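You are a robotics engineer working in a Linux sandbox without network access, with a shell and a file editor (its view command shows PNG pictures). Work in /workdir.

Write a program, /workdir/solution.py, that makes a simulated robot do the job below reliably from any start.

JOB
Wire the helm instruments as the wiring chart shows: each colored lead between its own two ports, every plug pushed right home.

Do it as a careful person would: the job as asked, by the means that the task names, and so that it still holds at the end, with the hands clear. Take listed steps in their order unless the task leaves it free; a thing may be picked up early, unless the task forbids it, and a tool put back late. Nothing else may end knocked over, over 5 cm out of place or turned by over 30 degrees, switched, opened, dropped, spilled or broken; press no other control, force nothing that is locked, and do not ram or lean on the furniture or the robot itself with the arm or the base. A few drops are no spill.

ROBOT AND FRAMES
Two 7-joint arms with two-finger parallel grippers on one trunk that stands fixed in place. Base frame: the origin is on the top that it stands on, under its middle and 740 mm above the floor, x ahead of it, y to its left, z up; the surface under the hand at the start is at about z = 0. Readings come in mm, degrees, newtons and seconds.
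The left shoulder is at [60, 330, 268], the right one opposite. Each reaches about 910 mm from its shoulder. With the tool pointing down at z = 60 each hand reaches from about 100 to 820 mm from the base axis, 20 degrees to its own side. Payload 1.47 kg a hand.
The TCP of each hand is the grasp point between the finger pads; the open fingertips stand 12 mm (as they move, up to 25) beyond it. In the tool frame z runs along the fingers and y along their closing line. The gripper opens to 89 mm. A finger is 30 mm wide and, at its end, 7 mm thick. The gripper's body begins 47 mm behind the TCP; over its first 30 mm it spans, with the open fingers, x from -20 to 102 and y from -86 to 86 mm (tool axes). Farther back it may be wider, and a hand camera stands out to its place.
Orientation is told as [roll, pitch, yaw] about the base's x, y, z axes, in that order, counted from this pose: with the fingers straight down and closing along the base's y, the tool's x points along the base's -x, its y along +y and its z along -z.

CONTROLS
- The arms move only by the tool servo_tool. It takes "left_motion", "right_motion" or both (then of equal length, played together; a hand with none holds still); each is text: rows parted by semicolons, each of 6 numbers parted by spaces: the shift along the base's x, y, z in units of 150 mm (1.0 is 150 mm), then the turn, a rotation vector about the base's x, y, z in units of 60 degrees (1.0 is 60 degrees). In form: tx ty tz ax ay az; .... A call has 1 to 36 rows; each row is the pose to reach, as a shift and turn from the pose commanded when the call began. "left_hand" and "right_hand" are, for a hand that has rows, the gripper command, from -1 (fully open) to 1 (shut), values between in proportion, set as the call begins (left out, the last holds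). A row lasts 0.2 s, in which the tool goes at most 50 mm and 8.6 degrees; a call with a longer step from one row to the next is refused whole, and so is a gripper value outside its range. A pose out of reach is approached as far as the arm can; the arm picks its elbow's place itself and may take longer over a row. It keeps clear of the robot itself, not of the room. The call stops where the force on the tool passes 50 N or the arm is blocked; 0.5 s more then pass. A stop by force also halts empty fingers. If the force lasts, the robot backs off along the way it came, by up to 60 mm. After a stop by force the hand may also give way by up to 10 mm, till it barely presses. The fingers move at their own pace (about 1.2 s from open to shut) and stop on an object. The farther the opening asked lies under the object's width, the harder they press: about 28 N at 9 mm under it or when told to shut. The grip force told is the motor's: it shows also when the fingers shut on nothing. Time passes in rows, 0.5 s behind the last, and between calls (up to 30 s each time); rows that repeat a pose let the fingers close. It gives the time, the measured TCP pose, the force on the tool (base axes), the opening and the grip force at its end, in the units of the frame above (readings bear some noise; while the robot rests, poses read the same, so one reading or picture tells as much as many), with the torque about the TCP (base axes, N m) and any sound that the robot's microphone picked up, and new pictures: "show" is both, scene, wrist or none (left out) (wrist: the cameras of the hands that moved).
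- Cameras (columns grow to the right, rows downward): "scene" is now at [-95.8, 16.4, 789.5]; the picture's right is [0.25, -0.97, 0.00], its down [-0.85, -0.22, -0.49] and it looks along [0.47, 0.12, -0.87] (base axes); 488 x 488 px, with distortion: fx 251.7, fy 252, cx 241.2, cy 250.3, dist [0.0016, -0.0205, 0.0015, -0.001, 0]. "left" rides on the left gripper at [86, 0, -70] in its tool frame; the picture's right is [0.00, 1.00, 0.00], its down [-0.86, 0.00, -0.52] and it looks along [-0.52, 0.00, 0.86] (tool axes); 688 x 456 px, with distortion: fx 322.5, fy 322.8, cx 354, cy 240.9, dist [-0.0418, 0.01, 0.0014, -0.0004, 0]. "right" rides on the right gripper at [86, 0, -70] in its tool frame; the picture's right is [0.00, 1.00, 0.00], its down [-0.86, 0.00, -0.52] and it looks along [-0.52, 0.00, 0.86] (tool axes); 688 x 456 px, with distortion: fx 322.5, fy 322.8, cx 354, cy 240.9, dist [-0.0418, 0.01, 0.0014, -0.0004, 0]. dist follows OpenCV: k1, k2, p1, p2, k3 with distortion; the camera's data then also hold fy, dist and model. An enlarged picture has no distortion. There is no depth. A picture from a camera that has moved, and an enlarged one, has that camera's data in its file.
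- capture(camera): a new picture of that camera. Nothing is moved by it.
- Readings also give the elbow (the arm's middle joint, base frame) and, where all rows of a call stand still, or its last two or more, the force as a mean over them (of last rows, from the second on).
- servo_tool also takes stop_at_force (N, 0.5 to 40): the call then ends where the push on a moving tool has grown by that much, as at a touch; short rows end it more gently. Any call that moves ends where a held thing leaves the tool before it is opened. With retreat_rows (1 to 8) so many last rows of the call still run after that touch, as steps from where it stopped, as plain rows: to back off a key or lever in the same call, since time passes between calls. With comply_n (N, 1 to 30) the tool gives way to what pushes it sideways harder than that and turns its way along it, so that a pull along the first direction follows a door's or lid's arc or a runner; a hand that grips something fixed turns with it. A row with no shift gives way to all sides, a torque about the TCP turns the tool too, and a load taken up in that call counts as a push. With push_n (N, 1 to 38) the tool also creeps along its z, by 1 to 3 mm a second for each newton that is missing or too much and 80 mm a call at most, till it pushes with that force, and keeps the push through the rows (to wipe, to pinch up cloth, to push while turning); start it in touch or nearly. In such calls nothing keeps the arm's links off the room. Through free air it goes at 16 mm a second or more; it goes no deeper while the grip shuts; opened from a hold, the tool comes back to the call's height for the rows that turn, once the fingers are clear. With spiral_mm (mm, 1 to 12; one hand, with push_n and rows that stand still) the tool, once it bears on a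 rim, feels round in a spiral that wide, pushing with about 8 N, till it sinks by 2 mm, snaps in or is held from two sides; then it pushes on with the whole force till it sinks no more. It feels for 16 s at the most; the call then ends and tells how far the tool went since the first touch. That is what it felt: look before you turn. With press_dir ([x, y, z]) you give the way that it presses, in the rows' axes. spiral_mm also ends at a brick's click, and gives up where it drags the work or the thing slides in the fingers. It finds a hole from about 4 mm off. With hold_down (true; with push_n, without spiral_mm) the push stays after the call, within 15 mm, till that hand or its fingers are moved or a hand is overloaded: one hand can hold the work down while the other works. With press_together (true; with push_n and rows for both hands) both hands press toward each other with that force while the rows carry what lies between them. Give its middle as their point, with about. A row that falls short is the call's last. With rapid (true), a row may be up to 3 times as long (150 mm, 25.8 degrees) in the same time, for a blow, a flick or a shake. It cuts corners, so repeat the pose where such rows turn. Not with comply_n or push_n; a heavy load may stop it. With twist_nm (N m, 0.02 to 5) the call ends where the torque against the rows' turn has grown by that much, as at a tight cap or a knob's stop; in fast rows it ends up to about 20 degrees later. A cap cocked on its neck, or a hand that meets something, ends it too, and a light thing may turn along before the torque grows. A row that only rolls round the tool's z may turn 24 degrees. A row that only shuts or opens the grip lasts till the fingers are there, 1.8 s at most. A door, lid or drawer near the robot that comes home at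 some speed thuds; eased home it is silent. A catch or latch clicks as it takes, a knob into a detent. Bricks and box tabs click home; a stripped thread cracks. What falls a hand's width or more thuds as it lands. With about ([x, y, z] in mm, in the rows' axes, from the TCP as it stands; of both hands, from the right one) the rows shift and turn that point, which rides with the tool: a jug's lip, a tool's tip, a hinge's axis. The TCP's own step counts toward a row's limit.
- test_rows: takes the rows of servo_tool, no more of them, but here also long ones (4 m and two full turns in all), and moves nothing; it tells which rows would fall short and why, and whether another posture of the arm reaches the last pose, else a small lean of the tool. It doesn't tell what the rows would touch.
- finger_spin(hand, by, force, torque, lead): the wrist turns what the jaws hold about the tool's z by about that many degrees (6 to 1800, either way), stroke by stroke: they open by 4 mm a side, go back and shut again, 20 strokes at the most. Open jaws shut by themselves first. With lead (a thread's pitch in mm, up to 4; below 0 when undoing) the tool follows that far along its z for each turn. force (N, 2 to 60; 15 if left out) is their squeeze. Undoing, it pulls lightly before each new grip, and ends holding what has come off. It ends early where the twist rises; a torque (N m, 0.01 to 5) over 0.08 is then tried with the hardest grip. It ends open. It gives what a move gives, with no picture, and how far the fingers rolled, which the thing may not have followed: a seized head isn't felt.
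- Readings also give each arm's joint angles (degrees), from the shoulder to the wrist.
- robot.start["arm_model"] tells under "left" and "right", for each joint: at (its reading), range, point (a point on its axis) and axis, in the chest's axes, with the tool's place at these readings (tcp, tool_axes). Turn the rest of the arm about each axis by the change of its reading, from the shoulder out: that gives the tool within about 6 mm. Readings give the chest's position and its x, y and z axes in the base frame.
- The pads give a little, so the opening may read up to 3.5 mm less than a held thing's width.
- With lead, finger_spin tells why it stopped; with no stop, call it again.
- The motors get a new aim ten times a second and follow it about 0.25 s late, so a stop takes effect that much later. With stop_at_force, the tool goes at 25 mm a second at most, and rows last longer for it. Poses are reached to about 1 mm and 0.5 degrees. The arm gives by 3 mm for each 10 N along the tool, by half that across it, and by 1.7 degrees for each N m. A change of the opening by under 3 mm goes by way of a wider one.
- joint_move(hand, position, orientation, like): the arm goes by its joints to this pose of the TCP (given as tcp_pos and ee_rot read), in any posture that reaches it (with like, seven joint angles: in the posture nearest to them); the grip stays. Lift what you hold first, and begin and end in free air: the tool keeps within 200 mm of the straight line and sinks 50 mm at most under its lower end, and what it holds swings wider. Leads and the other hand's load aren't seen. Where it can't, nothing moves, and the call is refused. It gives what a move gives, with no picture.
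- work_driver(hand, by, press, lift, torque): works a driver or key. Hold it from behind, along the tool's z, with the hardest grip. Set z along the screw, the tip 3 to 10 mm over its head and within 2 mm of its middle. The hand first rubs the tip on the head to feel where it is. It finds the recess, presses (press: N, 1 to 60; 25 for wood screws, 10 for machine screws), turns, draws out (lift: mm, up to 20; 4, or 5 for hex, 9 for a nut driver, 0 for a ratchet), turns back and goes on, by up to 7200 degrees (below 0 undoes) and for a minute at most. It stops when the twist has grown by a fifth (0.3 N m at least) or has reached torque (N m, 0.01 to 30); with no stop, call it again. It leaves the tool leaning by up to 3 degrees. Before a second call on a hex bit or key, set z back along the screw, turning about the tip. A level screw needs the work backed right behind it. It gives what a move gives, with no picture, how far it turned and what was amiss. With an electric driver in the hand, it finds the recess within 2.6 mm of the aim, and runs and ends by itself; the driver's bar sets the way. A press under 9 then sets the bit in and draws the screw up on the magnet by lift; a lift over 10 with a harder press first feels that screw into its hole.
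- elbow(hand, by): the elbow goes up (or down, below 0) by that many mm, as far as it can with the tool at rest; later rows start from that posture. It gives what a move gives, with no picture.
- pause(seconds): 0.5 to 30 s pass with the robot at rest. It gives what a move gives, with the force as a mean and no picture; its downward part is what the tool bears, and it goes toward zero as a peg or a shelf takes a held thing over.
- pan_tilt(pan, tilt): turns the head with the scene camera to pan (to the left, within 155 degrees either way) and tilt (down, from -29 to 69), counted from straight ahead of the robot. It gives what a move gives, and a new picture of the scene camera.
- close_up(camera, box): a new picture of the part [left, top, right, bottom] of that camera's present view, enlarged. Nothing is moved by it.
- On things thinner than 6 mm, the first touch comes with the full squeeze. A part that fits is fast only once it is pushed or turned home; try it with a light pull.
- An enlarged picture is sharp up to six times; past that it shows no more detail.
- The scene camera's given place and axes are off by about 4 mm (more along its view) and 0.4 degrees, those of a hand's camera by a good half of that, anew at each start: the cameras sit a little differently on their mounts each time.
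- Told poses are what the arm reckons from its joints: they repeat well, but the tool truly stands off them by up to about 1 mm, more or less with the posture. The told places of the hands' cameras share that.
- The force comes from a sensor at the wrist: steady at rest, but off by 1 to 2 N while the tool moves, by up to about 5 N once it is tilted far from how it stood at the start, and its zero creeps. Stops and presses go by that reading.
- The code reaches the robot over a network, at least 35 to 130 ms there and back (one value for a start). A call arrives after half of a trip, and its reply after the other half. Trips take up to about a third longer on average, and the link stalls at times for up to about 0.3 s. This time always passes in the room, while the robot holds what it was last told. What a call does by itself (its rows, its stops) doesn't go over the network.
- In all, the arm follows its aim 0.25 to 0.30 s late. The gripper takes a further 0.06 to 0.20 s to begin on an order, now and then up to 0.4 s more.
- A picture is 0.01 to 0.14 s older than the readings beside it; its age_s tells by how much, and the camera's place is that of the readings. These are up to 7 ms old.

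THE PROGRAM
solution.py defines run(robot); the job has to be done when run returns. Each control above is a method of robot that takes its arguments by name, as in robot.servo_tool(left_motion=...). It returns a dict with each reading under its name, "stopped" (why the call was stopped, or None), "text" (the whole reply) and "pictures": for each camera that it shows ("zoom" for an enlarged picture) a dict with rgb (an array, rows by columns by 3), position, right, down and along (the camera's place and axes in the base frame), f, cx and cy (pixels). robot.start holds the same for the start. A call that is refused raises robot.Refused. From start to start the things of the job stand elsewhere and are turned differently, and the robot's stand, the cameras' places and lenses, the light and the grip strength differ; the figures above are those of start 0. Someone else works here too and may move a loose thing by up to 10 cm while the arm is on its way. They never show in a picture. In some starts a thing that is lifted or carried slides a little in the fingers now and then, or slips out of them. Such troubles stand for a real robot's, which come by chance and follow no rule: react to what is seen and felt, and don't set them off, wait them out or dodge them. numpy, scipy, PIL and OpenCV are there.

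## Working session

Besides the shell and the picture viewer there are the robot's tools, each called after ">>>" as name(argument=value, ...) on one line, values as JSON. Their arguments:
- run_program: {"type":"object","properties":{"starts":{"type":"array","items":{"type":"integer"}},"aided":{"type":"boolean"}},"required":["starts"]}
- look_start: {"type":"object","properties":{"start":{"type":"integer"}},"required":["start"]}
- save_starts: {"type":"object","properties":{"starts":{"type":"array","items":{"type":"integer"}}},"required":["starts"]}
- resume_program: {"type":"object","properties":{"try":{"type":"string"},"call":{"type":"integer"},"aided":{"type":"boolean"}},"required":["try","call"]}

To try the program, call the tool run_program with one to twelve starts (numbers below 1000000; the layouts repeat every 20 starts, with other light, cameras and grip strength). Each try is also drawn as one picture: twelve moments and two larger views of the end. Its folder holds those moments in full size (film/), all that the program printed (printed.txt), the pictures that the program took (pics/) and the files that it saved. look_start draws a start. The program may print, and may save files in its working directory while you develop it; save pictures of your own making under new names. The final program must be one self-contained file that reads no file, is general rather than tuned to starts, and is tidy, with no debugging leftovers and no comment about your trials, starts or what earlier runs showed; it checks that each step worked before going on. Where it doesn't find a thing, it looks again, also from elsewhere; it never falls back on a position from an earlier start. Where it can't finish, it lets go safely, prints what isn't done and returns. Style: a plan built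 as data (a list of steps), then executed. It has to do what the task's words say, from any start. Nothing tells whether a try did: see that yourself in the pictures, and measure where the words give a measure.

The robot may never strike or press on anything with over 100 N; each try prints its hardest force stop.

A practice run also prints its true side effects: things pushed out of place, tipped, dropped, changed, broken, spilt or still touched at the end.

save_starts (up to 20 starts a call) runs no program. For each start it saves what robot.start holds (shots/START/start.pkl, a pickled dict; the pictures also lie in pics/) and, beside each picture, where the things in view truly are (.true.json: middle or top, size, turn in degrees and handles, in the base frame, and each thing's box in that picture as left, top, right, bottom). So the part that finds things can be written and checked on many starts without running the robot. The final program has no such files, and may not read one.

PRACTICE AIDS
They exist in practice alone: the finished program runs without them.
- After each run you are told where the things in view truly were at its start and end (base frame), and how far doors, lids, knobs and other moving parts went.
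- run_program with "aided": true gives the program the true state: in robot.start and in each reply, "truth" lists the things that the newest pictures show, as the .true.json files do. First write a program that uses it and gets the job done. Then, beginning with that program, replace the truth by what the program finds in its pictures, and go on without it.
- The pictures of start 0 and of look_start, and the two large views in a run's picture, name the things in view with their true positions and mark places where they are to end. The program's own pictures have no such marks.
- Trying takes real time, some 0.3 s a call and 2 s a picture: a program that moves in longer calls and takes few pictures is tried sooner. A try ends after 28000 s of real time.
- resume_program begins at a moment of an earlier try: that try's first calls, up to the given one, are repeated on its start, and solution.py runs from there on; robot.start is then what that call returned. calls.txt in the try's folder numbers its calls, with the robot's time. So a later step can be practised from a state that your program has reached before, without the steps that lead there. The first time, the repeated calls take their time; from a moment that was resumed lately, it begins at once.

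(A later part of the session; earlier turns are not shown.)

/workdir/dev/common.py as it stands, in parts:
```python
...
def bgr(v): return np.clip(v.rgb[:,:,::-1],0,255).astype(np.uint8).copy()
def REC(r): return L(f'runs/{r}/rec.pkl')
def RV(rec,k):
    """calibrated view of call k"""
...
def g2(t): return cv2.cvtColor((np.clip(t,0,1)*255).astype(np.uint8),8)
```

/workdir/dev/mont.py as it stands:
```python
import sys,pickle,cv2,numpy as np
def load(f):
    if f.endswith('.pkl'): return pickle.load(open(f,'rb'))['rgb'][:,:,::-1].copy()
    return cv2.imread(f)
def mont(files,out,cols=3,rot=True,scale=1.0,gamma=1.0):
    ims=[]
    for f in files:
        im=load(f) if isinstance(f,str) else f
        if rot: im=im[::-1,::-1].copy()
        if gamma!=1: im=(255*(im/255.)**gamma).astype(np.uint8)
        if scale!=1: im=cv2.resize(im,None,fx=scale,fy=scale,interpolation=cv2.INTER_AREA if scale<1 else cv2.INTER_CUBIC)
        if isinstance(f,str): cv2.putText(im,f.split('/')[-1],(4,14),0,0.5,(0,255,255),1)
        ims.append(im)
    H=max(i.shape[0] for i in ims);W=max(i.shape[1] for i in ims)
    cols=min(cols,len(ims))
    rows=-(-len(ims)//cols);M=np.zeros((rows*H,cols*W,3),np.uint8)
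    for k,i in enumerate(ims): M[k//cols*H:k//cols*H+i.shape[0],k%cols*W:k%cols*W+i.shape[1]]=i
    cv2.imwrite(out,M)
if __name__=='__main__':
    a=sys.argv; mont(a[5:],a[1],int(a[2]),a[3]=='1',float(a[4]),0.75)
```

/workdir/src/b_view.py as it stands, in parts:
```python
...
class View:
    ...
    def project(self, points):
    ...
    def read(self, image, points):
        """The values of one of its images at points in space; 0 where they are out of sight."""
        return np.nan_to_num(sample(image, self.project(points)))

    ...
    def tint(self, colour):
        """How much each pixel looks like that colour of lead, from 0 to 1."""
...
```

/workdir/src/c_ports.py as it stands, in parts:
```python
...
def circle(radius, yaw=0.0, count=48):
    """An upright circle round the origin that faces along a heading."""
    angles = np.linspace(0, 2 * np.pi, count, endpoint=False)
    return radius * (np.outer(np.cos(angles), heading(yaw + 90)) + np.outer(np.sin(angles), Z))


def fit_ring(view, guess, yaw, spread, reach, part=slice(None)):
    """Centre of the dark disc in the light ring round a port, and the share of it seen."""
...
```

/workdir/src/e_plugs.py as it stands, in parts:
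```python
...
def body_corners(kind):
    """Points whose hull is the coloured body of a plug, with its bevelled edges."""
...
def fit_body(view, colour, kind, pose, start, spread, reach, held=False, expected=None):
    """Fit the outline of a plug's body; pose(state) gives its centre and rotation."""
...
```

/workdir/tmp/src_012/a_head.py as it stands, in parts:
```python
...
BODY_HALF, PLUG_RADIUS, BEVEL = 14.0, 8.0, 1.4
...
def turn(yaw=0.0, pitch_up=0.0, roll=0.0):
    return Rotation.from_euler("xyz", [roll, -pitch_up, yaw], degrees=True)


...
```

```bash
cd /workdir && cat src/g_job.py
```

```text
# ---------------------------------------------------------------- the job

@dataclass(eq=False)
class Step:
    """Put one plug of a lead into its port. end is 1 for the lead's left end, -1 for its right."""
    colour: str
    number: int
    port: Port
    end: int
    hand: Hand = None
    inserted: bool = False
    home: bool = False
    moves: int = 0
    failures: int = 0
    trouble: str = "its plug was not found where it could be taken"

    @property
    def has_tries(self):
        return self.failures < TRIES and self.moves < MOVES

    def __str__(self):
        return f"{self.colour} plug into port {self.number + 1} from the left"


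class Helm:
    """The two hands and what they know of the instruments and the leads."""

    def __init__(self, robot):
        readings = dict(robot.start)
        self.robot = robot
        self.hands = [Hand(robot, readings, side) for side in SIDES]
        self.panel, self.wiring, self.dots = None, {}, 0
        self.plan, self.views, self.loose = [], [], {}

    # Getting about

    def make_way(self, hand, ys):
        """Take the other hand well aside of where this one is to go."""
        other, = (h for h in self.hands if h is not hand)
        side = SIDES[other.side]
        y = side * min(max(side * y for y in ys) + 330.0, 720.0)
        if side * (y - other.position[1]) > 5.0:
            other.move([other.lookout[0], y, other.lookout[2]], 0.0)

    def withdraw(self):
        """Bring both hands, open, to their lookouts."""
        for hand in sorted(self.hands, key=lambda hand: SIDES[hand.side] * hand.position[1]):
            if distance(hand.position, hand.lookout) > 5.0 or abs(hand.pitch - LOOKOUT_PITCH) > 3:
                hand.move(hand.lookout, 0.0, LOOKOUT_PITCH, settle=1, gap=FULL_GAP)

    def hand_fits(self, position, yaw):
        """Whether a hand that is down at the table there stays off the instruments."""
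        return self.panel.room(position + turn(yaw).apply(HAND_OUTLINE)).min() > 4.0

    def choose_hand(self, spot, yaws, onward):
        """A hand and a yaw with which it can take hold at a spot and go on to onward(yaw)."""
        yaws = [yaw for yaw in yaws if self.hand_fits(spot, yaw) and self.hand_fits(*onward(yaw)[:2])]
        if not yaws:
            return None, None
        goal = onward(yaws[0])[0]
        leaning = spot[1] + goal[1] + 4.0 * np.clip(yaws[0], -90, 90)
        for hand in sorted(self.hands, key=lambda hand: -SIDES[hand.side] * leaning):
            if min(SIDES[hand.side] * y for y in (spot[1], goal[1])) < -430.0:
                continue
            self.make_way(hand, [spot[1], goal[1]])
            for yaw in yaws:
                if hand.reaches([(at_height(spot, HOVER), yaw, 0.0), (spot, yaw, 0.0), onward(yaw)]):
                    return hand, yaw
            self.withdraw()
        return None, None

    def let_go(self):
        """Lay down whatever is held, clear of the instruments, and bring the hands up."""
        for hand in self.hands:
            if hand.position[2] > LOOKOUT[2] - 50.0:
                continue
            if hand.gap < PLUG_OPENING - 8.0:
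                if hand.gap > 2.0 and hand.position[2] > GRIP_HEIGHT + 10.0:
                    back = max(0.0, 130.0 - self.panel.room(hand.position))
                    hand.move(hand.position - back * self.panel.inward, stop_at_force=25.0)
                    hand.move(at_height(hand.position, GRIP_HEIGHT + 3.0), stop_at_force=5.0)
                hand.grip(PLUG_OPENING)
            hand.move(at_height(hand.position, max(hand.position[2], 160.0)))
        try:
            self.withdraw()
        except Trouble:
            self.get_ready()

    # Finding things

    def get_ready(self):
        for hand in sorted(self.hands, key=lambda hand: SIDES[hand.side] * hand.position[1]):
            hand.unwind()

    def calibrate(self):
        for hand in self.hands:
            hand.calibrate()

    def stations(self, x, ys, z, pitch):
        """Send the nearer hand to each of these places in turn."""
        for y in ys:
            hand = self.hands[0 if y >= 0 else 1]
            self.make_way(hand, [y])
            if distance(hand.position, [x, y, z]) > 5.0 or abs(hand.pitch - pitch) > 3.0:
                hand.move([x, y, z], 0.0, pitch, settle=1)
            yield hand

    def study_chart(self):
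        for hand in self.stations(LOOKOUT[0], [200, -200, 380, 0, -380], 330.0, CHART_PITCH):
            wiring, dots = read_chart(hand.look())
            if (len(wiring), dots) > (len(self.wiring), self.dots):
                self.wiring, self.dots = wiring, dots
            if len(wiring) == len(HUES):
                return
        if not self.wiring:
            raise Trouble("the wiring chart was not found")

    def study_ports(self):
        sightings = []
        for hand in self.stations(350.0, [200, -200, 60, -60, 340, -340, 130, -130], 170.0, 30.0):
            for aside in (-190.0, 0.0, 190.0):
                ahead = at_height(hand.position + [130.0, aside, 0.0], PORT_HEIGHT)
                sightings += find_ports(hand.look_at(ahead, 2.6))
            if len(sightings) >= self.dots:
                self.panel = Panel(sightings)
                ports = self.panel.ports
                if len(ports) == self.dots and all(ports[a].kind == ports[b].kind
                                                   for a, b in self.wiring.values()):
                    return
        raise Trouble("the ports that were found do not match the chart")

    def make_plan(self):
        self.plan = [Step(colour, number, self.panel.ports[number], end)
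                     for colour, pair in self.wiring.items() for number, end in zip(pair, (1, -1))]

    def mate(self, step):
        return next(s for s in self.plan if s.colour == step.colour and s is not step)

    def loose_plugs(self, step):
        """The plugs of a step's lead that lie on the table, each with the view nearest to it."""
        seated = [s.port.centre - BODY_HALF * self.panel.inward for s in self.plan
                  if s.inserted and s.colour == step.colour]
        seen = [(plug, view) for view in self.views
                for plug in find_plugs(view, step.colour, step.port.kind, view.origin, [360, 450])
                if all(distance(*view.project([plug.centre, centre])) > 15 for centre in seated)]
        found = []
        for plug, view in sorted(seen, key=lambda pair: distance(pair[0].centre, pair[1].origin)
                                 - 300.0 * pair[0].likeness):
            if all(distance(plug.centre, other.centre) > (14 if view is there else 40)
                   for other, there in found):
                found.append((plug, view))
        return found[:2 - len(seated)]

    def assign_plugs(self, steps):
        """Give each step its plug, so that the lead's ends do not cross."""
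        self.loose = {}
        for colour in self.wiring:
            ends = [step for step in steps if step.colour == colour]
            found = self.loose_plugs(ends[0]) if ends else []
            left = sum(heading(plug.yaw + 90.0) for plug, _ in found) + 0.5 * Y
            found.sort(key=lambda pair: -pair[0].centre @ left)
            self.loose.update(zip(ends, found))

    def survey(self, steps):
        self.withdraw()
        self.views = [hand.look() for hand in self.hands]
        self.assign_plugs(steps)
        for x, ys, z, pitch in OTHER_LOOKOUTS:
            if len(self.loose) < len(steps):
                self.views += [hand.look() for hand in self.stations(x, ys, z, pitch)]
                self.assign_plugs(steps)
        self.withdraw()

    # Choosing the next move

    def in_loop(self, colour, point, margin):
        """Whether a point lies within the loop that a lead makes once both its plugs are in."""
        left, right = (self.panel.ports[number].centre for number in self.wiring[colour])
        span = min(distance(left, right), CABLE_LENGTH)
        depth = 2 * BODY_HALF + BOOT_LENGTH + 0.43 * np.sqrt(CABLE_LENGTH ** 2 - span ** 2)
        aside = abs((point - (left + right) / 2) @ self.panel.leftward)
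        ahead = max(self.panel.room(point), 0.0)
        return (aside / (span / 2 + margin)) ** 2.5 + (ahead / (depth + margin)) ** 2.5 < 1

    def wired(self):
        return {step.colour for step in self.plan if step.inserted and self.mate(step).inserted}

    def is_free(self, plug):
        """Whether a plug seems to lie where the fingers can get at it."""
        region = grid(np.arange(-24.0, 24.0, 2.0), np.arange(-24.0, 25.0, 2.0), np.arange(4.0, 36.0, 2.0))
        return (self.hand_fits(plug.at(-GRIP_BACK * X), plug.yaw)
                and not occupied(self.views, others(plug.colour), plug.at(region)))

    def is_trapped(self, step, goal):
        """Whether carrying a plug to a goal would hook its cable round a lead that is wired."""
        plug, view = self.loose[step]
        return any(self.in_loop(colour, plug.centre, 0.0) and not self.in_loop(colour, goal, 0.0)
                   for colour in self.wired().intersection(leads_over(view, plug)))

    def in_the_way(self, step):
        """The steps whose plugs would end up under the lead of this one."""
        margin = 15.0 if self.mate(step).inserted else LOOP_MARGIN
        return [other for other, (plug, _) in self.loose.items()
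                if other.colour != step.colour and other.moves < MOVES / 2
                and self.in_loop(step.colour, plug.centre, margin)]

    def hindrance(self, step):
        if step not in self.loose:
            return 8.0
        plug, view = self.loose[step]
        return 2.0 * step.failures + 2.0 * (not self.is_free(plug)) + 1.5 * len(leads_over(view, plug))

    def bother(self, step):
        """How awkward it would be to do a step now. A lead is best drawn along, not pushed."""
        mate = self.mate(step)
        cost = self.hindrance(step) + 1.5 * len(self.in_the_way(step))
        if mate.inserted:
            return cost - 12.0
        if mate in self.loose:
            apart = step.end * (step.port.centre - self.loose[mate][0].centre) @ self.panel.leftward
            cost += np.clip(1.5 - apart / 150.0, 0.0, 3.0)
        return cost + 0.8 * self.hindrance(mate)

    # Taking hold of plugs and cables

    def look_round(self, hand, spot, crowded, view):
        """Whether a spot is still crowded when seen from both sides as well."""
        views, hover = [view], hand.position
        for side in (1.0, -1.0):
            if crowded(views, spot):
                hand.move(hover - 40.0 * self.panel.inward + 70.0 * side * self.panel.leftward + 30.0 * Z,
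                          settle=1)
                views.append(hand.look_at(spot.centre + 20.0 * Z, 1.8))
        return crowded(views, spot)

    def lower(self, hand, position, yaw, gap):
        """Open to a gap over a place and go down to it, stopping at a touch."""
        hand.move(at_height(position, HOVER - 20.0), yaw, pace=20.0, settle=3, gap=gap)
        return hand.move(position, yaw, pace=5.0, stop_at_force=5.0)

    def natural_yaw(self, step):
        """A plug's yaw, counted the way that its lead has been bent open."""
        return 70.0 * step.end + wrap(self.loose[step][0].yaw - 70.0 * step.end)

    def pick(self, step, hand, yaw):
        """Take a step's plug. Gives where it should lie in the hand, or None."""
        plug, _ = self.loose[step]
        hand.move(at_height(plug.at(-GRIP_BACK * X), HOVER), yaw, settle=1)
        view = hand.look_at(plug.centre + 5.0 * Z)
        found = find_plugs(view, step.colour, step.port.kind, plug.centre, [40, 40])
        seen = min(found, key=lambda other: distance(other.centre, plug.centre), default=None)
        if seen is None or distance(seen.centre, plug.centre) > 25 or abs(wrap(seen.yaw - plug.yaw)) > 25:
            raise Trouble("the plug was no longer where it had been seen")
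        if self.look_round(hand, seen, plug_crowded, view):
            return None
        on_cable = plug_crowded([view], seen, [CABLE_RADIUS - PLUG_RADIUS])
        grip = at_height(seen.at(-GRIP_BACK * X), GRIP_HEIGHT + 2.5 * on_cable)
        if abs(wrap(yaw - plug.yaw)) < 1.0:
            yaw += wrap(seen.yaw - plug.yaw)
        self.lower(hand, grip, yaw, PLUG_OPENING)
        if hand.position[2] < GRIP_HEIGHT + 4.0:
            hand.grip(0.0)
        if abs(hand.gap - BODY_WIDTH[step.port.kind]) > 2.0:
            hand.grip(PLUG_OPENING)
            return None
        held = hand.rotation.inv().apply(seen.centre - hand.position)
        return np.array([held[0], 0.0, held[2], 0.0])

    def drawback(self, step, plug, loops):
        """How poor a place would be for a step's plug to wait in."""
        mate = self.mate(step)
        around = plug.at(grid(np.arange(-36.0, 36.0, 2.0), np.arange(-30.0, 31.0, 2.0), [-4.0]))
        cost = (8.0 * any(self.in_loop(colour, plug.centre, LOOP_MARGIN + 12.0) for colour in loops)
                + 1.0 * any(self.in_loop(colour, plug.centre, LOOP_MARGIN + 12.0)
                            for colour in self.wiring if colour != step.colour)
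                + 12.0 * (not self.hand_fits(plug.centre + 25.0 * self.panel.inward, plug.yaw))
                + 12.0 * (plug.centre[0] < 200.0 or abs(plug.centre[1]) > 540.0)
                + 3.0 * occupied(self.views, others(step.colour), around))
        for other, (lying, _) in self.loose.items():
            cost += 6.0 * (other is not step and distance(lying.centre, plug.centre) < 50.0)
        if mate.inserted:
            cost += 12.0 * (distance(plug.centre, mate.port.centre) > 0.85 * CABLE_LENGTH)
        return cost

    def drag(self, step, loops):
        """Pull a plug that cannot be taken where it lies into the open, by its cable."""
        self.let_go()
        plug, view = self.loose[step]
        choices = []
        for count, piece in enumerate(trace_cable(view, plug)[2::2]):
            if self.hand_fits(piece.centre, piece.yaw) and not cable_crowded(self.views, piece):
                along = BODY_HALF + BOOT_LENGTH + 30.0 + 20.0 * count
                for length, off in product(range(50, 201, 30), (0, -25, 25, -50, 50, -80, 80)):
                    shift = length * heading(yaw_of(piece.centre - plug.centre) + off)
                    goal = piece.centre + shift
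                    way = yaw_of(plug.centre - goal)
                    if distance(goal, plug.centre) > along + 35.0 and self.hand_fits(goal, piece.yaw):
                        cost = self.drawback(step, Spot(plug.colour, goal + along * heading(way), way), loops)
                        cost += 8.0 * any(self.in_loop(colour, piece.centre + part * shift, 15.0)
                                          != self.in_loop(colour, piece.centre, 0.0)
                                          for colour in self.wired() for part in (0.5, 1.0))
                        choices.append((cost + along / 60.0 + length / 100.0 + abs(off) / 40.0
                                        + 12.0 * (goal[0] < 140.0), piece, shift))
        for _, piece, shift in sorted(choices, key=lambda choice: choice[0])[:30:5]:
            grip = at_height(piece.centre, FINGER_REACH)
            yaws = [wrap(piece.yaw), wrap(piece.yaw + 180.0)]
            hand, yaw = self.choose_hand(grip, sorted(yaws, key=abs), lambda yaw: (grip + shift, yaw, 0.0))
            if hand is not None:
                break
        else:
            raise Trouble("neither the plug nor its cable can be reached")
        hand.move(at_height(grip, HOVER), yaw, settle=1)
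        view = hand.look_at(piece.centre)
        asides = np.arange(-15.0, 15.1, 0.5)
        strip = view.read(view.tint(step.colour), piece.at(grid(np.arange(-12, 13), asides, [0])))
        strip = ndimage.gaussian_filter1d(strip.mean((0, 2)), 3.0)
        if strip.max() < 0.3:
            raise Trouble("the cable was no longer where it had been seen")
        grip = at_height(piece.at(asides[strip.argmax()] * Y), FINGER_REACH + 0.8)
        if self.lower(hand, grip, yaw, CABLE_OPENING):
            hand.shift_by(1.5 * Z)
        hand.grip(0.0)
        if not 1.0 < hand.gap < 7.0:
            raise Trouble("the fingers did not get the cable")
        hand.shift_by(6.0 * Z)
        hand.move(hand.position + shift, pace=10.0, stop_at_force=5.0)
        hand.grip(CABLE_OPENING)
        self.let_go()

    def set_aside(self, step, loops):
        """Lay a step's plug down out of the loops of these leads, pointing at the instruments."""
        step.moves += 1
        plug, _ = self.loose[step]
        natural = self.natural_yaw(step)
        spin = np.clip(natural, -20.0, 20.0) - natural
        _, length, off = min(
            (self.drawback(step, Spot(plug.colour, plug.centre - length * heading(off), natural + spin), loops)
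             + length / 60.0 + abs(off) / 50.0, length, off)
            for length, off in product(range(20, 301, 10), range(-60, 61, 15)))
        grip = at_height(plug.at(-GRIP_BACK * X), GRIP_HEIGHT)
        goal = at_height(plug.centre - length * heading(off) - GRIP_BACK * heading(natural + spin), GRIP_HEIGHT)
        yaws = [natural - np.sign(natural) * skew for skew in (0.0, 12.0, 180.0)]
        hand = None
        if not self.is_trapped(step, goal):
            hand, yaw = self.choose_hand(grip, yaws, lambda yaw: (goal, yaw + spin, 0.0))
        if hand is None or self.pick(step, hand, yaw) is None:
            return self.drag(step, loops)
        crosses = any(self.in_loop(colour, plug.centre, 20.0) for colour in self.wired())
        lift = (50.0 if crosses else 20.0) * Z
        hand.move(hand.position + lift, pace=15.0)
        hand.move(goal + lift, hand.yaw + spin, pace=15.0)
        hand.move(goal + 2.5 * Z, pace=5.0, stop_at_force=4.0)
        hand.grip(PLUG_OPENING)
        return self.let_go()

    # Plugging in

    def aim(self, step, hand, held, spread):
        """Look at the plug in the fingers and its port together. Gives where the plug lies."""
        port, panel = step.port, self.panel
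        tip = held[:3] + (BODY_HALF + TIP_LENGTH[port.kind]) * X
        before = port.centre - 55.0 * panel.inward + 15.0 * Z
        hand.move(before - turn(panel.yaw).apply(tip), panel.yaw, pace=20.0, settle=2)
        view = hand.look_at(before - 18.0 * panel.inward + 5.0 * Z, 2.1)
        held, share = fit_held(view, step.colour, port.kind, hand.position, hand.rotation, held, spread)
        if share < 0.4 or hand.gap < 12.0:
            raise Trouble("the plug does not sit right in the fingers")
        centre, share = fit_ring(view, port.centre, panel.yaw, [4.0, 4.0, 0.7], 5.0)
        if share < 0.4:
            raise Trouble("the port cannot be seen")
        port.centre = centre
        return held

    def push(self, hand, **how):
        """Push the held plug toward the instruments. Gives whether it was heard to snap in."""
        reply = hand.shift_by(rows=9, push_n=PUSH, press_dir=self.panel.inward.tolist(), **how)
        return "snap" in str(reply.get("heard", ""))

    def insert(self, step, hand, held):
        port, panel = step.port, self.panel
        hand.move(at_height(hand.position, CARRY_HEIGHT), pace=15.0)
        aside = abs((hand.position - port.centre) @ panel.leftward)
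        wide = np.clip(0.6 * aside, 95.0, 190.0)
        hand.move(at_height(port.centre - wide * panel.inward, CARRY_HEIGHT), panel.yaw, pace=20.0)
        length = TIP_LENGTH[port.kind]
        for how in (dict(comply_n=2.0), dict(spiral_mm=4.0), dict(spiral_mm=6.0)):
            held = self.aim(step, hand, held, [1.5, 1.0, 2.0, 3.0])
            pitch = -held[3] if abs(held[3]) > 2.5 else 0.0
            tip = held[:3] + turn(0.0, held[3]).apply((BODY_HALF + length) * X)
            hand.place(port.centre - 4.0 * panel.inward - turn(panel.yaw, pitch).apply(tip), panel.yaw, pitch)
            snapped = self.push(hand, **how)
            depth = (hand.position + hand.rotation.apply(tip) - port.centre) @ panel.inward
            if snapped or depth > 0.6 * length:
                if not snapped:
                    self.push(hand, comply_n=2.0)
                step.hand, step.inserted = hand, True
                return self.release(hand)
            hand.shift_by(-28.0 * panel.inward)
        raise Trouble("the plug did not go into its port")

    def release(self, hand):
        """Leave a plug in its port. The arm still aims beyond the port, so it backs off first."""
        hand.grip(PLUG_OPENING)
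        hand.shift_by(5.0 * Z - 24.0 * self.panel.inward)
        hand.move(hand.position + 35.0 * Z, pace=20.0)

    def inspect(self, step):
        """How far a step's plug stands out of its port; None if it is not in it."""
        hand, port, panel = step.hand, step.port, self.panel
        for aside in (0.0, 25.0):
            hand.move(at_height(port.centre - 30.0 * panel.inward + aside * panel.leftward, 150.0),
                      panel.yaw, settle=1, gap=FULL_GAP)
            out = stand_out(hand.look_at(port.centre - BODY_HALF * panel.inward, 3.0),
                            step.colour, port, panel.yaw)
            if out is not None:
                return out
        return None

    def make_sure(self, step):
        """See that a plug is right home, and push it again if it is not."""
        hand, panel = step.hand, self.panel
        step.home = False
        self.make_way(hand, [step.port.centre[1]])
        for _ in range(3):
            out = self.inspect(step)
            if out is None:
                step.inserted = False
                raise Trouble("the plug came out of its port")
            if out < HOME_WITHIN:
                step.home = True
                return
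            grip = step.port.centre - (out + BODY_HALF + GRIP_BACK) * panel.inward + 21.0 * Z
            hand.move(grip + 30.0 * Z, panel.yaw, settle=3, gap=PLUG_OPENING)
            if not hand.move(grip, panel.yaw, pace=5.0, stop_at_force=5.0):
                hand.grip(0.0)
                self.push(hand, comply_n=2.0)
            self.release(hand)
        raise Trouble("the plug does not go right home")

    def plug_in(self, step):
        plug, _ = self.loose[step]
        natural = self.natural_yaw(step)
        yaws = [natural - np.sign(natural) * skew for skew in (0.0, 12.0)]
        at_port = (step.port.centre - 60.0 * self.panel.inward + 21.0 * Z, self.panel.yaw, 0.0)
        hand = None
        if not self.is_trapped(step, step.port.centre):
            hand, yaw = self.choose_hand(at_height(plug.at(-GRIP_BACK * X), GRIP_HEIGHT), yaws,
                                         lambda _: at_port)
        if hand is None:
            return self.set_aside(step, self.wired())
        held = self.pick(step, hand, yaw)
        if held is None:
            step.moves += 1
            return self.drag(step, self.wired())
        self.insert(step, hand, held)
        return self.make_sure(step)

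    # Working through the plan

    def attempt(self, action, step, *details):
        try:
            action(step, *details)
        except (Trouble, self.robot.Refused) as trouble:
            step.failures += 1
            step.trouble = str(trouble)
            self.let_go()

    def next_step(self):
        steps = [step for step in self.plan if not step.inserted]
        if not any(step.has_tries for step in steps):
            return None
        self.survey(steps)
        return min((step for step in self.loose if step.has_tries), key=self.bother, default=None)

    def wire(self):
        for _ in range(3):
            for step in iter(self.next_step, None):
                blocker = min(self.in_the_way(step), key=self.hindrance, default=None)
                if blocker:
                    self.attempt(self.set_aside, blocker, self.wired() | {step.colour})
                else:
                    self.attempt(self.plug_in, step)
            for hand in self.hands:
                self.withdraw()
                for step in sorted(self.plan, key=lambda step: step.number):
                    if step.inserted and step.hand is hand:
                        self.attempt(self.make_sure, step)
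            if all(step.home for step in self.plan):
                return


def run(robot):
    helm = Helm(robot)
    stages = [helm.get_ready, helm.calibrate, helm.study_chart, helm.study_ports, helm.make_plan,
              helm.wire, helm.withdraw]
    try:
        for stage in stages:
            stage()
    except (Trouble, robot.Refused) as trouble:
        print(f"Stopped: {trouble}")
        helm.let_go()
    for step in helm.plan:
        if not step.home:
            print(f"Not done: {step} ({step.trouble})")
```

```bash
cd /workdir && cat dev/common.py dev/t_rec.py dev/t_surv.py dev/sum.py dev/pics.py; ls dev runs
```

```text
import pickle,glob,time,sys,json,numpy as np
np.set_printoptions(precision=1,suppress=True,linewidth=220)
PADZ,PADX,TIPX=11,14.5,13.6
for f in sorted(glob.glob('src/[a-y]*.py')): exec(compile(open(f).read(),f,'exec'))
sys.path.insert(0,'dev')
from mont import mont
def L(f): return pickle.load(open(f,'rb'))
def hp(p,h): st=p['state']; return np.array(st[h+'_tcp_pos']),Rotation.from_euler('xyz',st[h+'_ee_rot'],degrees=True)
_c={}
def cal(d,h):
    if (d,h) not in _c:
        p=L(f'{d}/fing_{h}.pkl'); _c[d,h]=camera_shift(View(p),*hp(p,h))[0],white_of(View(p))
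    return _c[d,h]
def V(d,h,n):
    p=L(f'{d}/{n}.pkl');s,w=cal(d,h);v=View(p,hp(p,h)[1].apply(s),w);v.pic=p;return v
def bgr(v): return np.clip(v.rgb[:,:,::-1],0,255).astype(np.uint8).copy()
def REC(r): return L(f'runs/{r}/rec.pkl')
def RV(rec,k):
    """calibrated view of call k"""
    st,calls=rec;h=calls[k-1][1]['camera']
    def pic(j): p=list(calls[j-1][2]['pictures'].values())[0];return dict(p,rgb=cv2.imdecode(p['rgb'],1))
    def pose(j):
        while not(isinstance(calls[j-1][2],dict) and h+'_tcp_pos' in calls[j-1][2]): j-=1
        return hp(dict(state=calls[j-1][2]),h)
    if h+'cal' not in st:
        j=next(j+1 for j,c in enumerate(calls) if c[0]=='close_up' and c[1]['camera']==h)
        v=View(pic(j));st[h+'cal']=camera_shift(v,*pose(j))[0],white_of(v)
    s,w=st[h+'cal'];v=View(pic(k),pose(k)[1].apply(s),w);v.pose=pose(k);v.truth=calls[k-1][2].get('truth');v.white=w;return v
def g2(t): return cv2.cvtColor((np.clip(t,0,1)*255).astype(np.uint8),8)
exec(open('dev/common.py').read())
import re
np.set_printoptions(precision=2)
K=dict(blue='box',green='box',red='barrel',yellow='barrel');DBG=[]
num=lambda t:np.array(re.findall(r'-?\d+\.?\d*',t),float)
O={c:[] for c in K};R=[];H={c:[] for c in K}
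for d in sorted(glob.glob(f'runs/{sys.argv[1]}*')):
    rec=REC(d[5:])
    for l in open(d+'/log.txt'):
        w=l.split();k=int(w[0])
        if w[2]=='plug_in': col=re.search(r'<(\D+)',l)[1]
        if w[2]=='stand_out':
            o=stand_out(RV(rec,k),w[3],Port(num(l.split('port')[1])[:3],K[w[3]],0),0);O[w[3]].append([9 if o is None else o,*(DBG[-1] if DBG else [])])
            if abs(O[w[3]][-1][0])>.9:print('out',d[5:],k,w[3],np.array(O[w[3]][-1]))
        if w[2]=='fit_ring':
            g=num(l.split('from')[1]);c,q=refind_port(RV(rec,k),Port(g,'',0),0);R.append([*(c-g),q])
        if w[2]=='fit_held' and 'true' in l:
            v=num(l.split('fit_held')[1]);V_=RV(rec,k);s,q=fit_held(V_,col,K[col],*V_.pose,v[5:9]);H[col].append([s[0]-v[9],s[2]-v[11],s[3]-v[12]+90,q])
for n,A in [*O.items(),('ring',R),*H.items()]:
    if len(A):print(n,np.mean(A,0),np.std(A,0),np.min(A,0),np.max(A,0))
exec(open('dev/common.py').read())
K=dict(blue='box',green='box',red='barrel',yellow='barrel');T_=[];F=[]
for d in sorted(glob.glob(f'runs/{sys.argv[1]}*')):
    rec=REC(d[5:])
    for k,(n,kw,r) in list(enumerate(rec[1]))[17:]:
        if n!='capture' or k%3: continue
        v=RV(rec,k+1)
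        for c in K:
            T=[np.array(t['centre']) for t in v.truth if t['name']==c+' plug']
            for p in find_plugs(v,c,K[c],v.origin,[360,450]):
                m=[distance(*v.project([p.centre,a])) for a in T]
                if m and min(m)<10:
                    a=T.pop(np.argmin(m))
                    if a[2]<20:
                        T_.append(p.likeness)
                        if p.likeness<1.3:print('weak',d[5:],k+1,c,a,round(p.likeness,2),v.project(a))
                else: F.append((round(p.likeness,2),c,p.centre[:2].round().tolist(),d[-1:],k+1))
            for a in T:
                if a[2]<20 and v.sees(a,25):print('miss',d[5:],k+1,c,a,v.project(a))
print(len(T_),np.percentile(T_,[0,2,10,50]),len(F),sorted(F)[::-1][:8])
# python3 dev/sum.py 011 : short summary per run
import sys,glob,re
for d in sorted(glob.glob(f'runs/{sys.argv[1]}*'),key=lambda d:int(d.split('start')[1])):
    try:L=open(d+'/log.txt').read().splitlines()
    except FileNotFoundError: continue
    o=[]
    for l in L:
        m=re.match(r'\s*(\d+)\s+\d+ (plug_in|set_aside|drag)\s+<(\w)\D*(\d)>',l)
        if m:o.append({'plug_in':'','set_aside':'a:','drag':'D:'}[m[2]]+m[3]+m[4])
        elif 'TROUBLE' in l:o.append('[!%s %s]'%(l.split()[0],l.split('>')[-1].split('}')[-1].replace('the ','').split('hand):')[-1].strip()[:32]))
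        elif 'heard' in l or 'REFUSED' in l:o.append('[%s %s]'%(l.split()[0],' '.join(l.split()[2:])[:40]))
        elif 'push False' in l:o.append('[%s nosnap]'%l.split()[0])
        elif 'its limit' in l:o.append('[%s FORCE]'%l.split()[0])
    outs=[l.split()[4] for l in L if 'stand_out' in l][-8:]
    print(d[5:],' '.join(o),'| out',' '.join(x[:-1] for x in outs))
# python3 dev/pics.py cols scale run:call,call,... [run:...]   (call numbers as in log.txt; nearest picture at or before)
import sys,pickle,cv2,numpy as np
sys.path.insert(0,'dev');from mont import mont
ims=[]
for a in sys.argv[3:]:
    r,cs=a.split(':');st,calls=pickle.load(open(f'runs/{r}/rec.pkl','rb'))
    for c in cs.split(','):
        k=int(c)
        while not(isinstance(calls[k-1][2],dict) and calls[k-1][2]['pictures']):k-=1
        for n,p in calls[k-1][2]['pictures'].items():
            im=cv2.imdecode(p['rgb'],1)[::-1,::-1,::-1].copy();im=(255*(im/255.)**.75).astype(np.uint8)
            cv2.putText(im,f'{r} {k} {calls[k-1][1]["camera"]}',(4,22),0,0.8,(0,255,255),2);ims.append(im)
mont(ims,'tmp/m.png',int(sys.argv[1]),False,float(sys.argv[2]))
dev:
build.sh
calls.py
common.py
geo.py
lib0.py
lint.py
mont.py
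pics.py
recorder.py
sum.py
t_cal.py
t_chart.py
t_held.py
t_plugs.py
t_ports.py
t_prof.py
t_rec.py
t_surv.py

runs:
003_start6
004_start0
005_start0
006_start0
007_start0
008_start1
008_start12
008_start13
008_start15
008_start17
008_start19
008_start2
008_start4
008_start5
008_start6
008_start7
008_start9
009_start0
009_start5
009_start7
010_start5
011_start0
011_start1
011_start2
011_start4
011_start5
011_start6
011_start7
011_start9
012_start0
012_start1
012_start2
012_start4
012_start5
012_start6
012_start7
012_start9
```

```bash
cd /workdir && time python3 dev/t_rec.py 012; python3 dev/pics.py 2 0.8 012_start4:399 012_start0:399
```

```text
out 012_start4 399 yellow [ 9.    1.    0.4  -0.34]
blue [-0.06  1.    0.97  0.26] [0.12 0.   0.04 0.41] [-0.39  1.    0.88 -0.63] [0.25 1.   1.   1.11]
green [-0.06  1.    0.89  0.33] [0.1  0.   0.07 0.3 ] [-0.29  1.    0.71 -0.23] [0.11 1.   0.98 1.01]
red [0.01 1.   0.85 0.3 ] [0.16 0.01 0.13 0.6 ] [-0.23  0.92  0.49 -0.92] [0.47 1.   1.   1.94]
yellow [0.36 1.   0.83 0.31] [1.55 0.   0.13 0.59] [-0.32  1.    0.4  -0.93] [9.   1.   1.   1.31]
ring [-1.02 -0.11  0.04  0.98] [1.42 0.78 0.09 0.06] [-4.9  -2.83 -0.16  0.67] [2.76 1.52 0.19 1.  ]
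blue [ 0.88 -0.25  0.46  0.75] [0.95 0.53 0.6  0.07] [-1.14 -1.31 -1.02  0.66] [2.51 0.55 1.35 0.86]
green [ 1.41 -0.32  0.21  0.7 ] [1.03 0.65 0.77 0.07] [-1.17 -2.06 -0.66  0.58] [2.71 0.63 2.78 0.82]
red [ 0.48 -0.4   1.46  0.8 ] [0.98 0.51 0.71 0.07] [-1.12 -1.26  0.11  0.64] [2.03 0.58 2.88 0.91]
yellow [ 0.59 -0.19  0.99  0.87] [0.94 0.58 0.63 0.05] [-0.74 -1.78 -0.09  0.72] [2.48 0.65 2.4  0.93]
real	0m18.927s
user	0m19.025s
sys	0m0.172s
Traceback (most recent call last):
  File "/workdir/dev/pics.py", line 9, in <module>
    while not(isinstance(calls[k-1][2],dict) and calls[k-1][2]['pictures']):k-=1
                         ~~~~~^^^^^
IndexError: list index out of range
```

View /workdir/tmp/m.png

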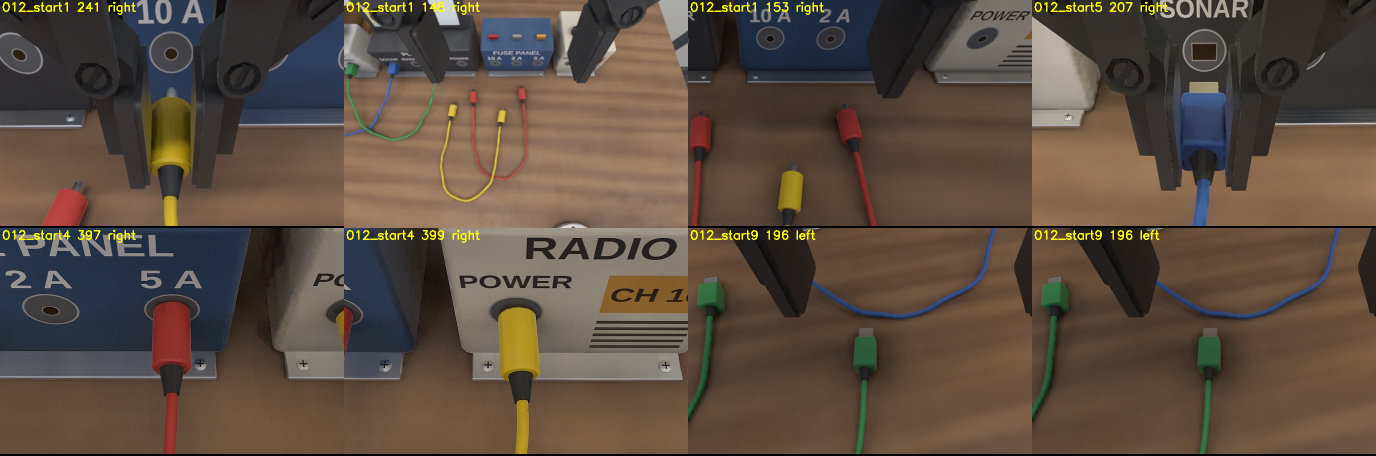

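```bash
cd /workdir && grep -n "^39[79]" runs/012_start4/log.txt; cat > tmp/t1.py <<'E'
exec(open('dev/common.py').read())
rec=REC('012_start4');ims=[]
for k,c in ((399,'yellow'),(397,'red')):
    v=RV(rec,k);ims+=[bgr(v)[::-1,::-1].copy(),g2(v.tint(c))[::-1,::-1].copy()];print(v.white)
mont(ims,'tmp/m.png',4,False,0.5)
E
python3 tmp/t1.py
```

```text
160:397   583   stand_out red 0.55 port [ 481.2 -166.4   42.1] true [465.0, -167.0, 42.0]
161:399   585   stand_out yellow 3.14 port [ 482.1 -244.4   42.1] true [464.0, -246.0, 42.0]
[1.  1.  0.9]
[1.  1.  0.9]
```

View /workdir/tmp/m.png

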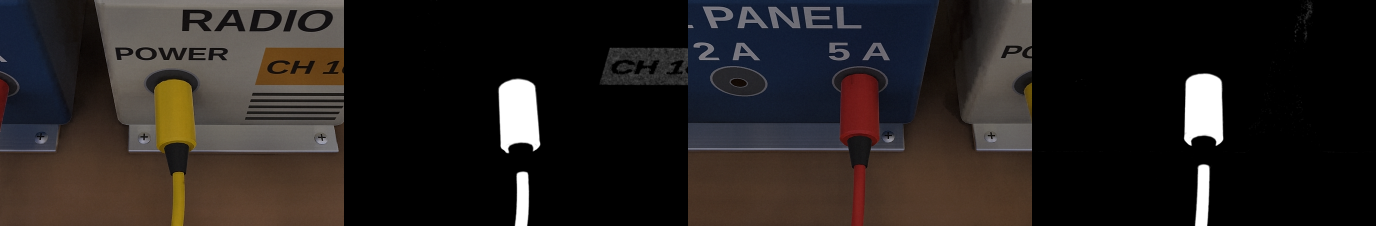

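```bash
cd /workdir && cat > tmp/t1.py <<'E'
exec(open('dev/common.py').read())
np.set_printoptions(precision=2)
rec=REC('012_start4');ims=[]
for k,c,P in ((399,'yellow',[482.1,-244.4,42.1]),(397,'red',[481.2,-166.4,42.1])):
    v=RV(rec,k);im=bgr(v);print([ (t['centre'],t.get('tilt'),t['size']) for t in v.truth if t['name']==c+' plug'], v.pose[0], rec[1][k-1][2]['pictures']['zoom'].get('age_s'))
    ce,sh=fit_ring(v,np.array(P),0,[2,1,.05],.8,slice(0,25));print(ce,sh)
    for p in v.project(ce+circle(11)): cv2.circle(im,tuple(p.round().astype(int)),1,(0,255,0),-1)
    pose=lambda s:(ce+turn(s[2],s[3]).apply([-BODY_HALF-s[0],s[1],s[4]]),turn(s[2],s[3]))
    for sp in ([5,1,2,.01,.01],[5,1,2,3,.01],[5,1,2,3,2]):
        s,q=fit_body(v,c,'barrel',pose,[0]*5,sp,2.0,held=True);print(s,q)
    a,R=pose(np.zeros(5))
    for p in v.project(a+R.apply(np.vstack([body_corners('barrel'),circle(2.3)-24.6*X]))): cv2.circle(im,tuple(p.round().astype(int)),1,(255,255,0),-1)
    ims.append(im[::-1,::-1].copy())
mont(ims,'tmp/m.png',2,False,1)
print([ (c[0],c[1]) for c in rec[1][397:398]])
E
python3 tmp/t1.py
```

```text
[([465.0, -63.0, 42.0], 90, [16.0, 16.0, 48.0]), ([464.0, -246.0, 42.0], 91, [16.0, 16.0, 48.0])] [ 452.7 -244.3  150.2] 0.05
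[ 481.74 -244.53   42.  ] 0.96
[ 2.64 -0.82  1.69 -0.   -0.  ] 0.48
[ 2.01 -0.92  1.58  1.28  0.  ] 0.52
[ 2.41 -0.88  1.55  1.52  0.87] 0.66
[([465.0, 20.0, 42.0], 90, [16.0, 16.0, 48.0]), ([465.0, -167.0, 42.0], 90, [16.0, 16.0, 48.0])] [ 450.9 -166.4  149.8] 0.028
[ 481.42 -166.54   42.  ] 1.0
[ 0.46  0.02 -0.09 -0.    0.  ] 0.48
[-0.02 -0.   -0.12  1.3   0.  ] 0.6
[ 0.5   0.   -0.15  0.91  0.73] 0.64
[('servo_tool', {'right_motion': '0.00268 -0.17338 0.00044 -0.00333 0.00111 0.00026; 0.00535 -0.34676 0.00089 -0.00333 0.00222 0.00054; 0.00803 -0.52013 0.00133 -0.00333 0.00333 0.00082; 0.00803 -0.52013 0.00133 -0.00333 0.00333 0.00082', 'right_hand': -1.0})]
```

View /workdir/tmp/m.png

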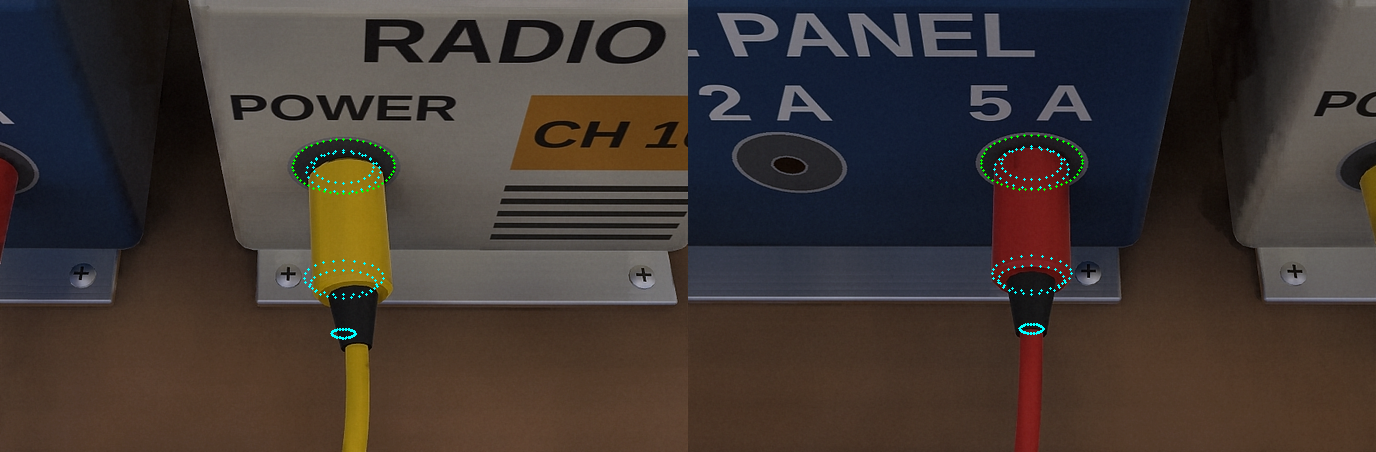

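```bash
cd /workdir && grep -n "yellow9" runs/012_start4/log.txt | head; awk '$1>=325' runs/012_start4/log.txt | cut -c1-170
```

```text
34: 90   130 set_aside  <yellow9> {'red', 'blue'}
57:150   215 plug_in  <yellow9>
62:158   225 drag  <yellow9> {'red', 'blue'}
65:177   254 plug_in  <yellow9>
326   483   fit_held ([  8.3  -0.2 -20.1   0.8] 0.92) exp [  8.    0.  -19.8   0. ] true [  5.8   0.2 -19.7] tilt 90 [17.0, 16.0, 52.0]
326   483   fit_ring ([480.3  79.5  42.1] 1.00) from [481.  80.  42.]
329   488   push True {'comply_n': 2.0} [459.5  79.5  62.3] F [-22.3, 2.4, 3.0] gap 17.3
334   493   stand_out green -0.16 port [480.3  79.5  42.1] true [467.0, 80.0, 42.0]
338   497   survey 2 views 1:g(306,355/68)=-10.0
338   497 plug_in  <green1>
339   497   choose_hand (left 67.74)
341   501   find_plugs (g(305,354/69))
345   505   look_round crowded
345   505   pick None gaps [88.8, 88.8]
345   505 drag  <green1> {'red', 'blue', 'yellow'}
348   509   choose_hand (left 69.74)
360   531   survey 2 views 1:g(256,221/67)=-12.0
360   531 plug_in  <green1>
361   531   choose_hand (left 66.68)
363   535   find_plugs (g(257,222/66))
366   541   pick [  7.7   0.  -20.8   0. ] gaps [17.3, 88.8]
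370   547   fit_held ([  8.4   0.1 -20.2   0.1] 0.75) exp [  7.7   0.  -20.8   0. ] true [  6.4   0.6 -20.7] tilt 90 [17.0, 16.0, 52.0]
370   547   fit_ring ([480.7 299.6  42.2] 1.00) from [481.4 300.8  42. ]
372   551   push True {'comply_n': 2.0} [459.1 299.3  63.2] F [-21.6, 1.5, 3.3] gap 16.7
377   556   stand_out green -0.17 port [480.7 299.6  42.2] true [467.0, 300.0, 42.0]
380   561   stand_out blue 1.04 port [481.3 434.5  42.1] true [467.0, 435.0, 42.0]
382   563   stand_out green -0.03 port [480.7 299.6  42.2] true [467.0, 300.0, 42.0]
384   565   stand_out blue 0.12 port [480.5 189.3  42.1] true [467.0, 190.0, 42.0]
387   568   stand_out green 0.28 port [480.3  79.5  42.1] true [467.0, 80.0, 42.0]
390   572   stand_out yellow 0.85 port [481.1 -63.4  42.1] true [465.0, -63.0, 42.0]
395   581   stand_out red -0.28 port [480.4  20.3  42.1] true [465.0, 20.0, 42.0]
397   583   stand_out red 0.55 port [ 481.2 -166.4   42.1] true [465.0, -167.0, 42.0]
399   585   stand_out yellow 3.14 port [ 482.1 -244.4   42.1] true [464.0, -246.0, 42.0]
403   592   push False {'comply_n': 2.0} [ 460.1 -244.7   64.3] F [-20.4, -0.7, 0.9] gap 15.9
408   597   stand_out yellow 0.98 port [ 482.1 -244.4   42.1] true [465.0, -245.0, 42.0]
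```

```bash
cd /workdir && awk '$1>=175 && $1<=240' runs/012_start4/log.txt | cut -c1-190; cat > tmp/t2.py <<'E'
exec(open('dev/common.py').read())
rec=REC('012_start4')
for k,(n,kw,r) in enumerate(rec[1]):
    if isinstance(r,dict) and r.get('pictures') and r.get('truth'):
        T=[(t['centre'],t.get('tilt'),t.get('turn')) for t in r['truth'] if t['name']=='yellow plug' and t['centre'][0]>455 and t['centre'][1]<-200]
        if T:print(k+1,T,end='; ')
print(rec[1][187][2]['text'][:900])
E
python3 tmp/t2.py
```

```text
177   254   survey 2 views 1:g(407,494/-15)=5.6 4:g(264,388/-38)=3.1 6:y(380,226/1)=4.0 9:y(214,15/-52)=1.6
177   254 plug_in  <yellow9>
179   257   choose_hand (right -52.11)
181   260   find_plugs (y(216,16/-52))
184   266   pick [  8.4   0.  -19.8   0. ] gaps [88.8, 15.9]
188   273   fit_held ([  8.1   0.  -19.3   2. ] 0.85) exp [  8.4   0.  -19.8   0. ] true [  5.8  -0.  -20. ] tilt 90 [16.0, 16.0, 48.0]
188   273   fit_ring ([ 482.1 -244.4   42.1] 0.67) from [ 481.9 -244.6   42. ]
191   278   push True {'comply_n': 2.0} [ 459.7 -244.1   62.1] F [-19.9, 1.0, 1.3] gap 15.9
196   284   stand_out yellow 1.64 port [ 482.1 -244.4   42.1] true [465.0, -245.0, 42.0]
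200   288   survey 2 views 1:g(407,495/-8)=4.1 4:g(264,390/-38)=1.6 6:y(343,29/52)=-10.0
200   288 plug_in  <yellow6>
202   292   choose_hand (left 51.80)
204   295   find_plugs (y(343,31/48))
208   299   look_round crowded
208   299   pick None gaps [88.8, 88.8]
208   299 drag  <yellow6> {'red', 'blue'}
213   307   test: right hand would fall short: row 3 (row 3: the arm would meet the robot's body; short by 83.0 mm and 0.0 degrees; no clear posture
214   307   test: right hand would fall short: row 3 (row 3: joint 4 at its end (1 is at the shoulder); short by 75.0 mm and 0.0 degrees; no clear p
217   312   test: left hand would fall short: row 3 (row 3: the arm would meet the robot's body; short by 58.0 mm and 0.0 degrees; no clear posture 
218   312   test: left hand would fall short: row 3 (row 3: joint 1 at its end (1 is at the shoulder); short by 185.0 mm and 0.0 degrees; no clear p
219   316   choose_hand (None None)
221   318   choose_hand (left 73.80)
228   330   stopped: stopped in row 5 (left hand): the force on the tool changed by as much as was asked; the commanded pose now li
234   339   survey 2 views 1:g(407,494/-15)=4.1 4:g(263,390/-38)=1.6 6:y(305,4/67)=-10.0
234   339 plug_in  <yellow6>
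236   342   choose_hand (left 67.44)
238   345   find_plugs (y(305,2/68))
196 [([465.0, -245.0, 42.0], 90, None)]; 199 [([465.0, -245.0, 42.0], 90, None)]; 200 [([465.0, -245.0, 42.0], 90, None)]; 204 [([465.0, -245.0, 42.0], 90, None)]; 206 [([465.0, -245.0, 42.0], 90, None)]; 208 [([465.0, -245.0, 42.0], 90, None)]; 223 [([465.0, -245.0, 42.0], 90, None)]; 233 [([464.0, -244.0, 42.0], 91, None)]; 234 [([464.0, -244.0, 42.0], 91, None)]; 238 [([464.0, -244.0, 42.0], 91, None)]; 240 [([464.0, -244.0, 42.0], 91, None)]; 242 [([464.0, -244.0, 42.0], 91, None)]; 279 [([464.0, -244.0, 42.0], 91, None)]; 289 [([464.0, -247.0, 42.0], 90, None)]; 290 [([464.0, -247.0, 42.0], 90, None)]; 294 [([464.0, -247.0, 42.0], 90, None)]; 301 [([464.0, -246.0, 42.0], 91, None)]; 308 [([464.0, -246.0, 42.0], 91, None)]; 311 [([464.0, -246.0, 42.0], 91, None)]; 312 [([464.0, -246.0, 42.0], 91, None)]; 317 [([464.0, -246.0, 42.0], 91, None)]; 319 [([464.0, -246.0, 42.0], 91, None)]; 326 [([464.0, -246.0, 42.0], 91, None)]; 334 [([464.0, -246.0, 42.0], 91, None)]; 337 [([464.0, -246.0, 42.0], 91, None)]; 338 [([464.0, -246.0, 42.0], 91, None)]; 341 [([464.0, -246.0, 42.0], 91, None)]; 343 [([464.0, -246.0, 42.0], 91, None)]; 345 [([464.0, -246.0, 42.0], 91, None)]; 350 [([464.0, -246.0, 42.0], 91, None)]; 359 [([464.0, -246.0, 42.0], 91, None)]; 360 [([464.0, -246.0, 42.0], 91, None)]; 363 [([464.0, -246.0, 42.0], 91, None)]; 370 [([464.0, -246.0, 42.0], 91, None)]; 377 [([464.0, -246.0, 42.0], 91, None)]; 380 [([464.0, -246.0, 42.0], 91, None)]; 382 [([464.0, -246.0, 42.0], 91, None)]; 384 [([464.0, -246.0, 42.0], 91, None)]; 387 [([464.0, -246.0, 42.0], 91, None)]; 390 [([464.0, -246.0, 42.0], 91, None)]; 395 [([464.0, -246.0, 42.0], 91, None)]; 397 [([464.0, -246.0, 42.0], 91, None)]; 399 [([464.0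, -246.0, 42.0], 91, None)]; 408 [([465.0, -245.0, 42.0], 89, None)]; 2.03 times; it has an f, cx and cy of its own
```

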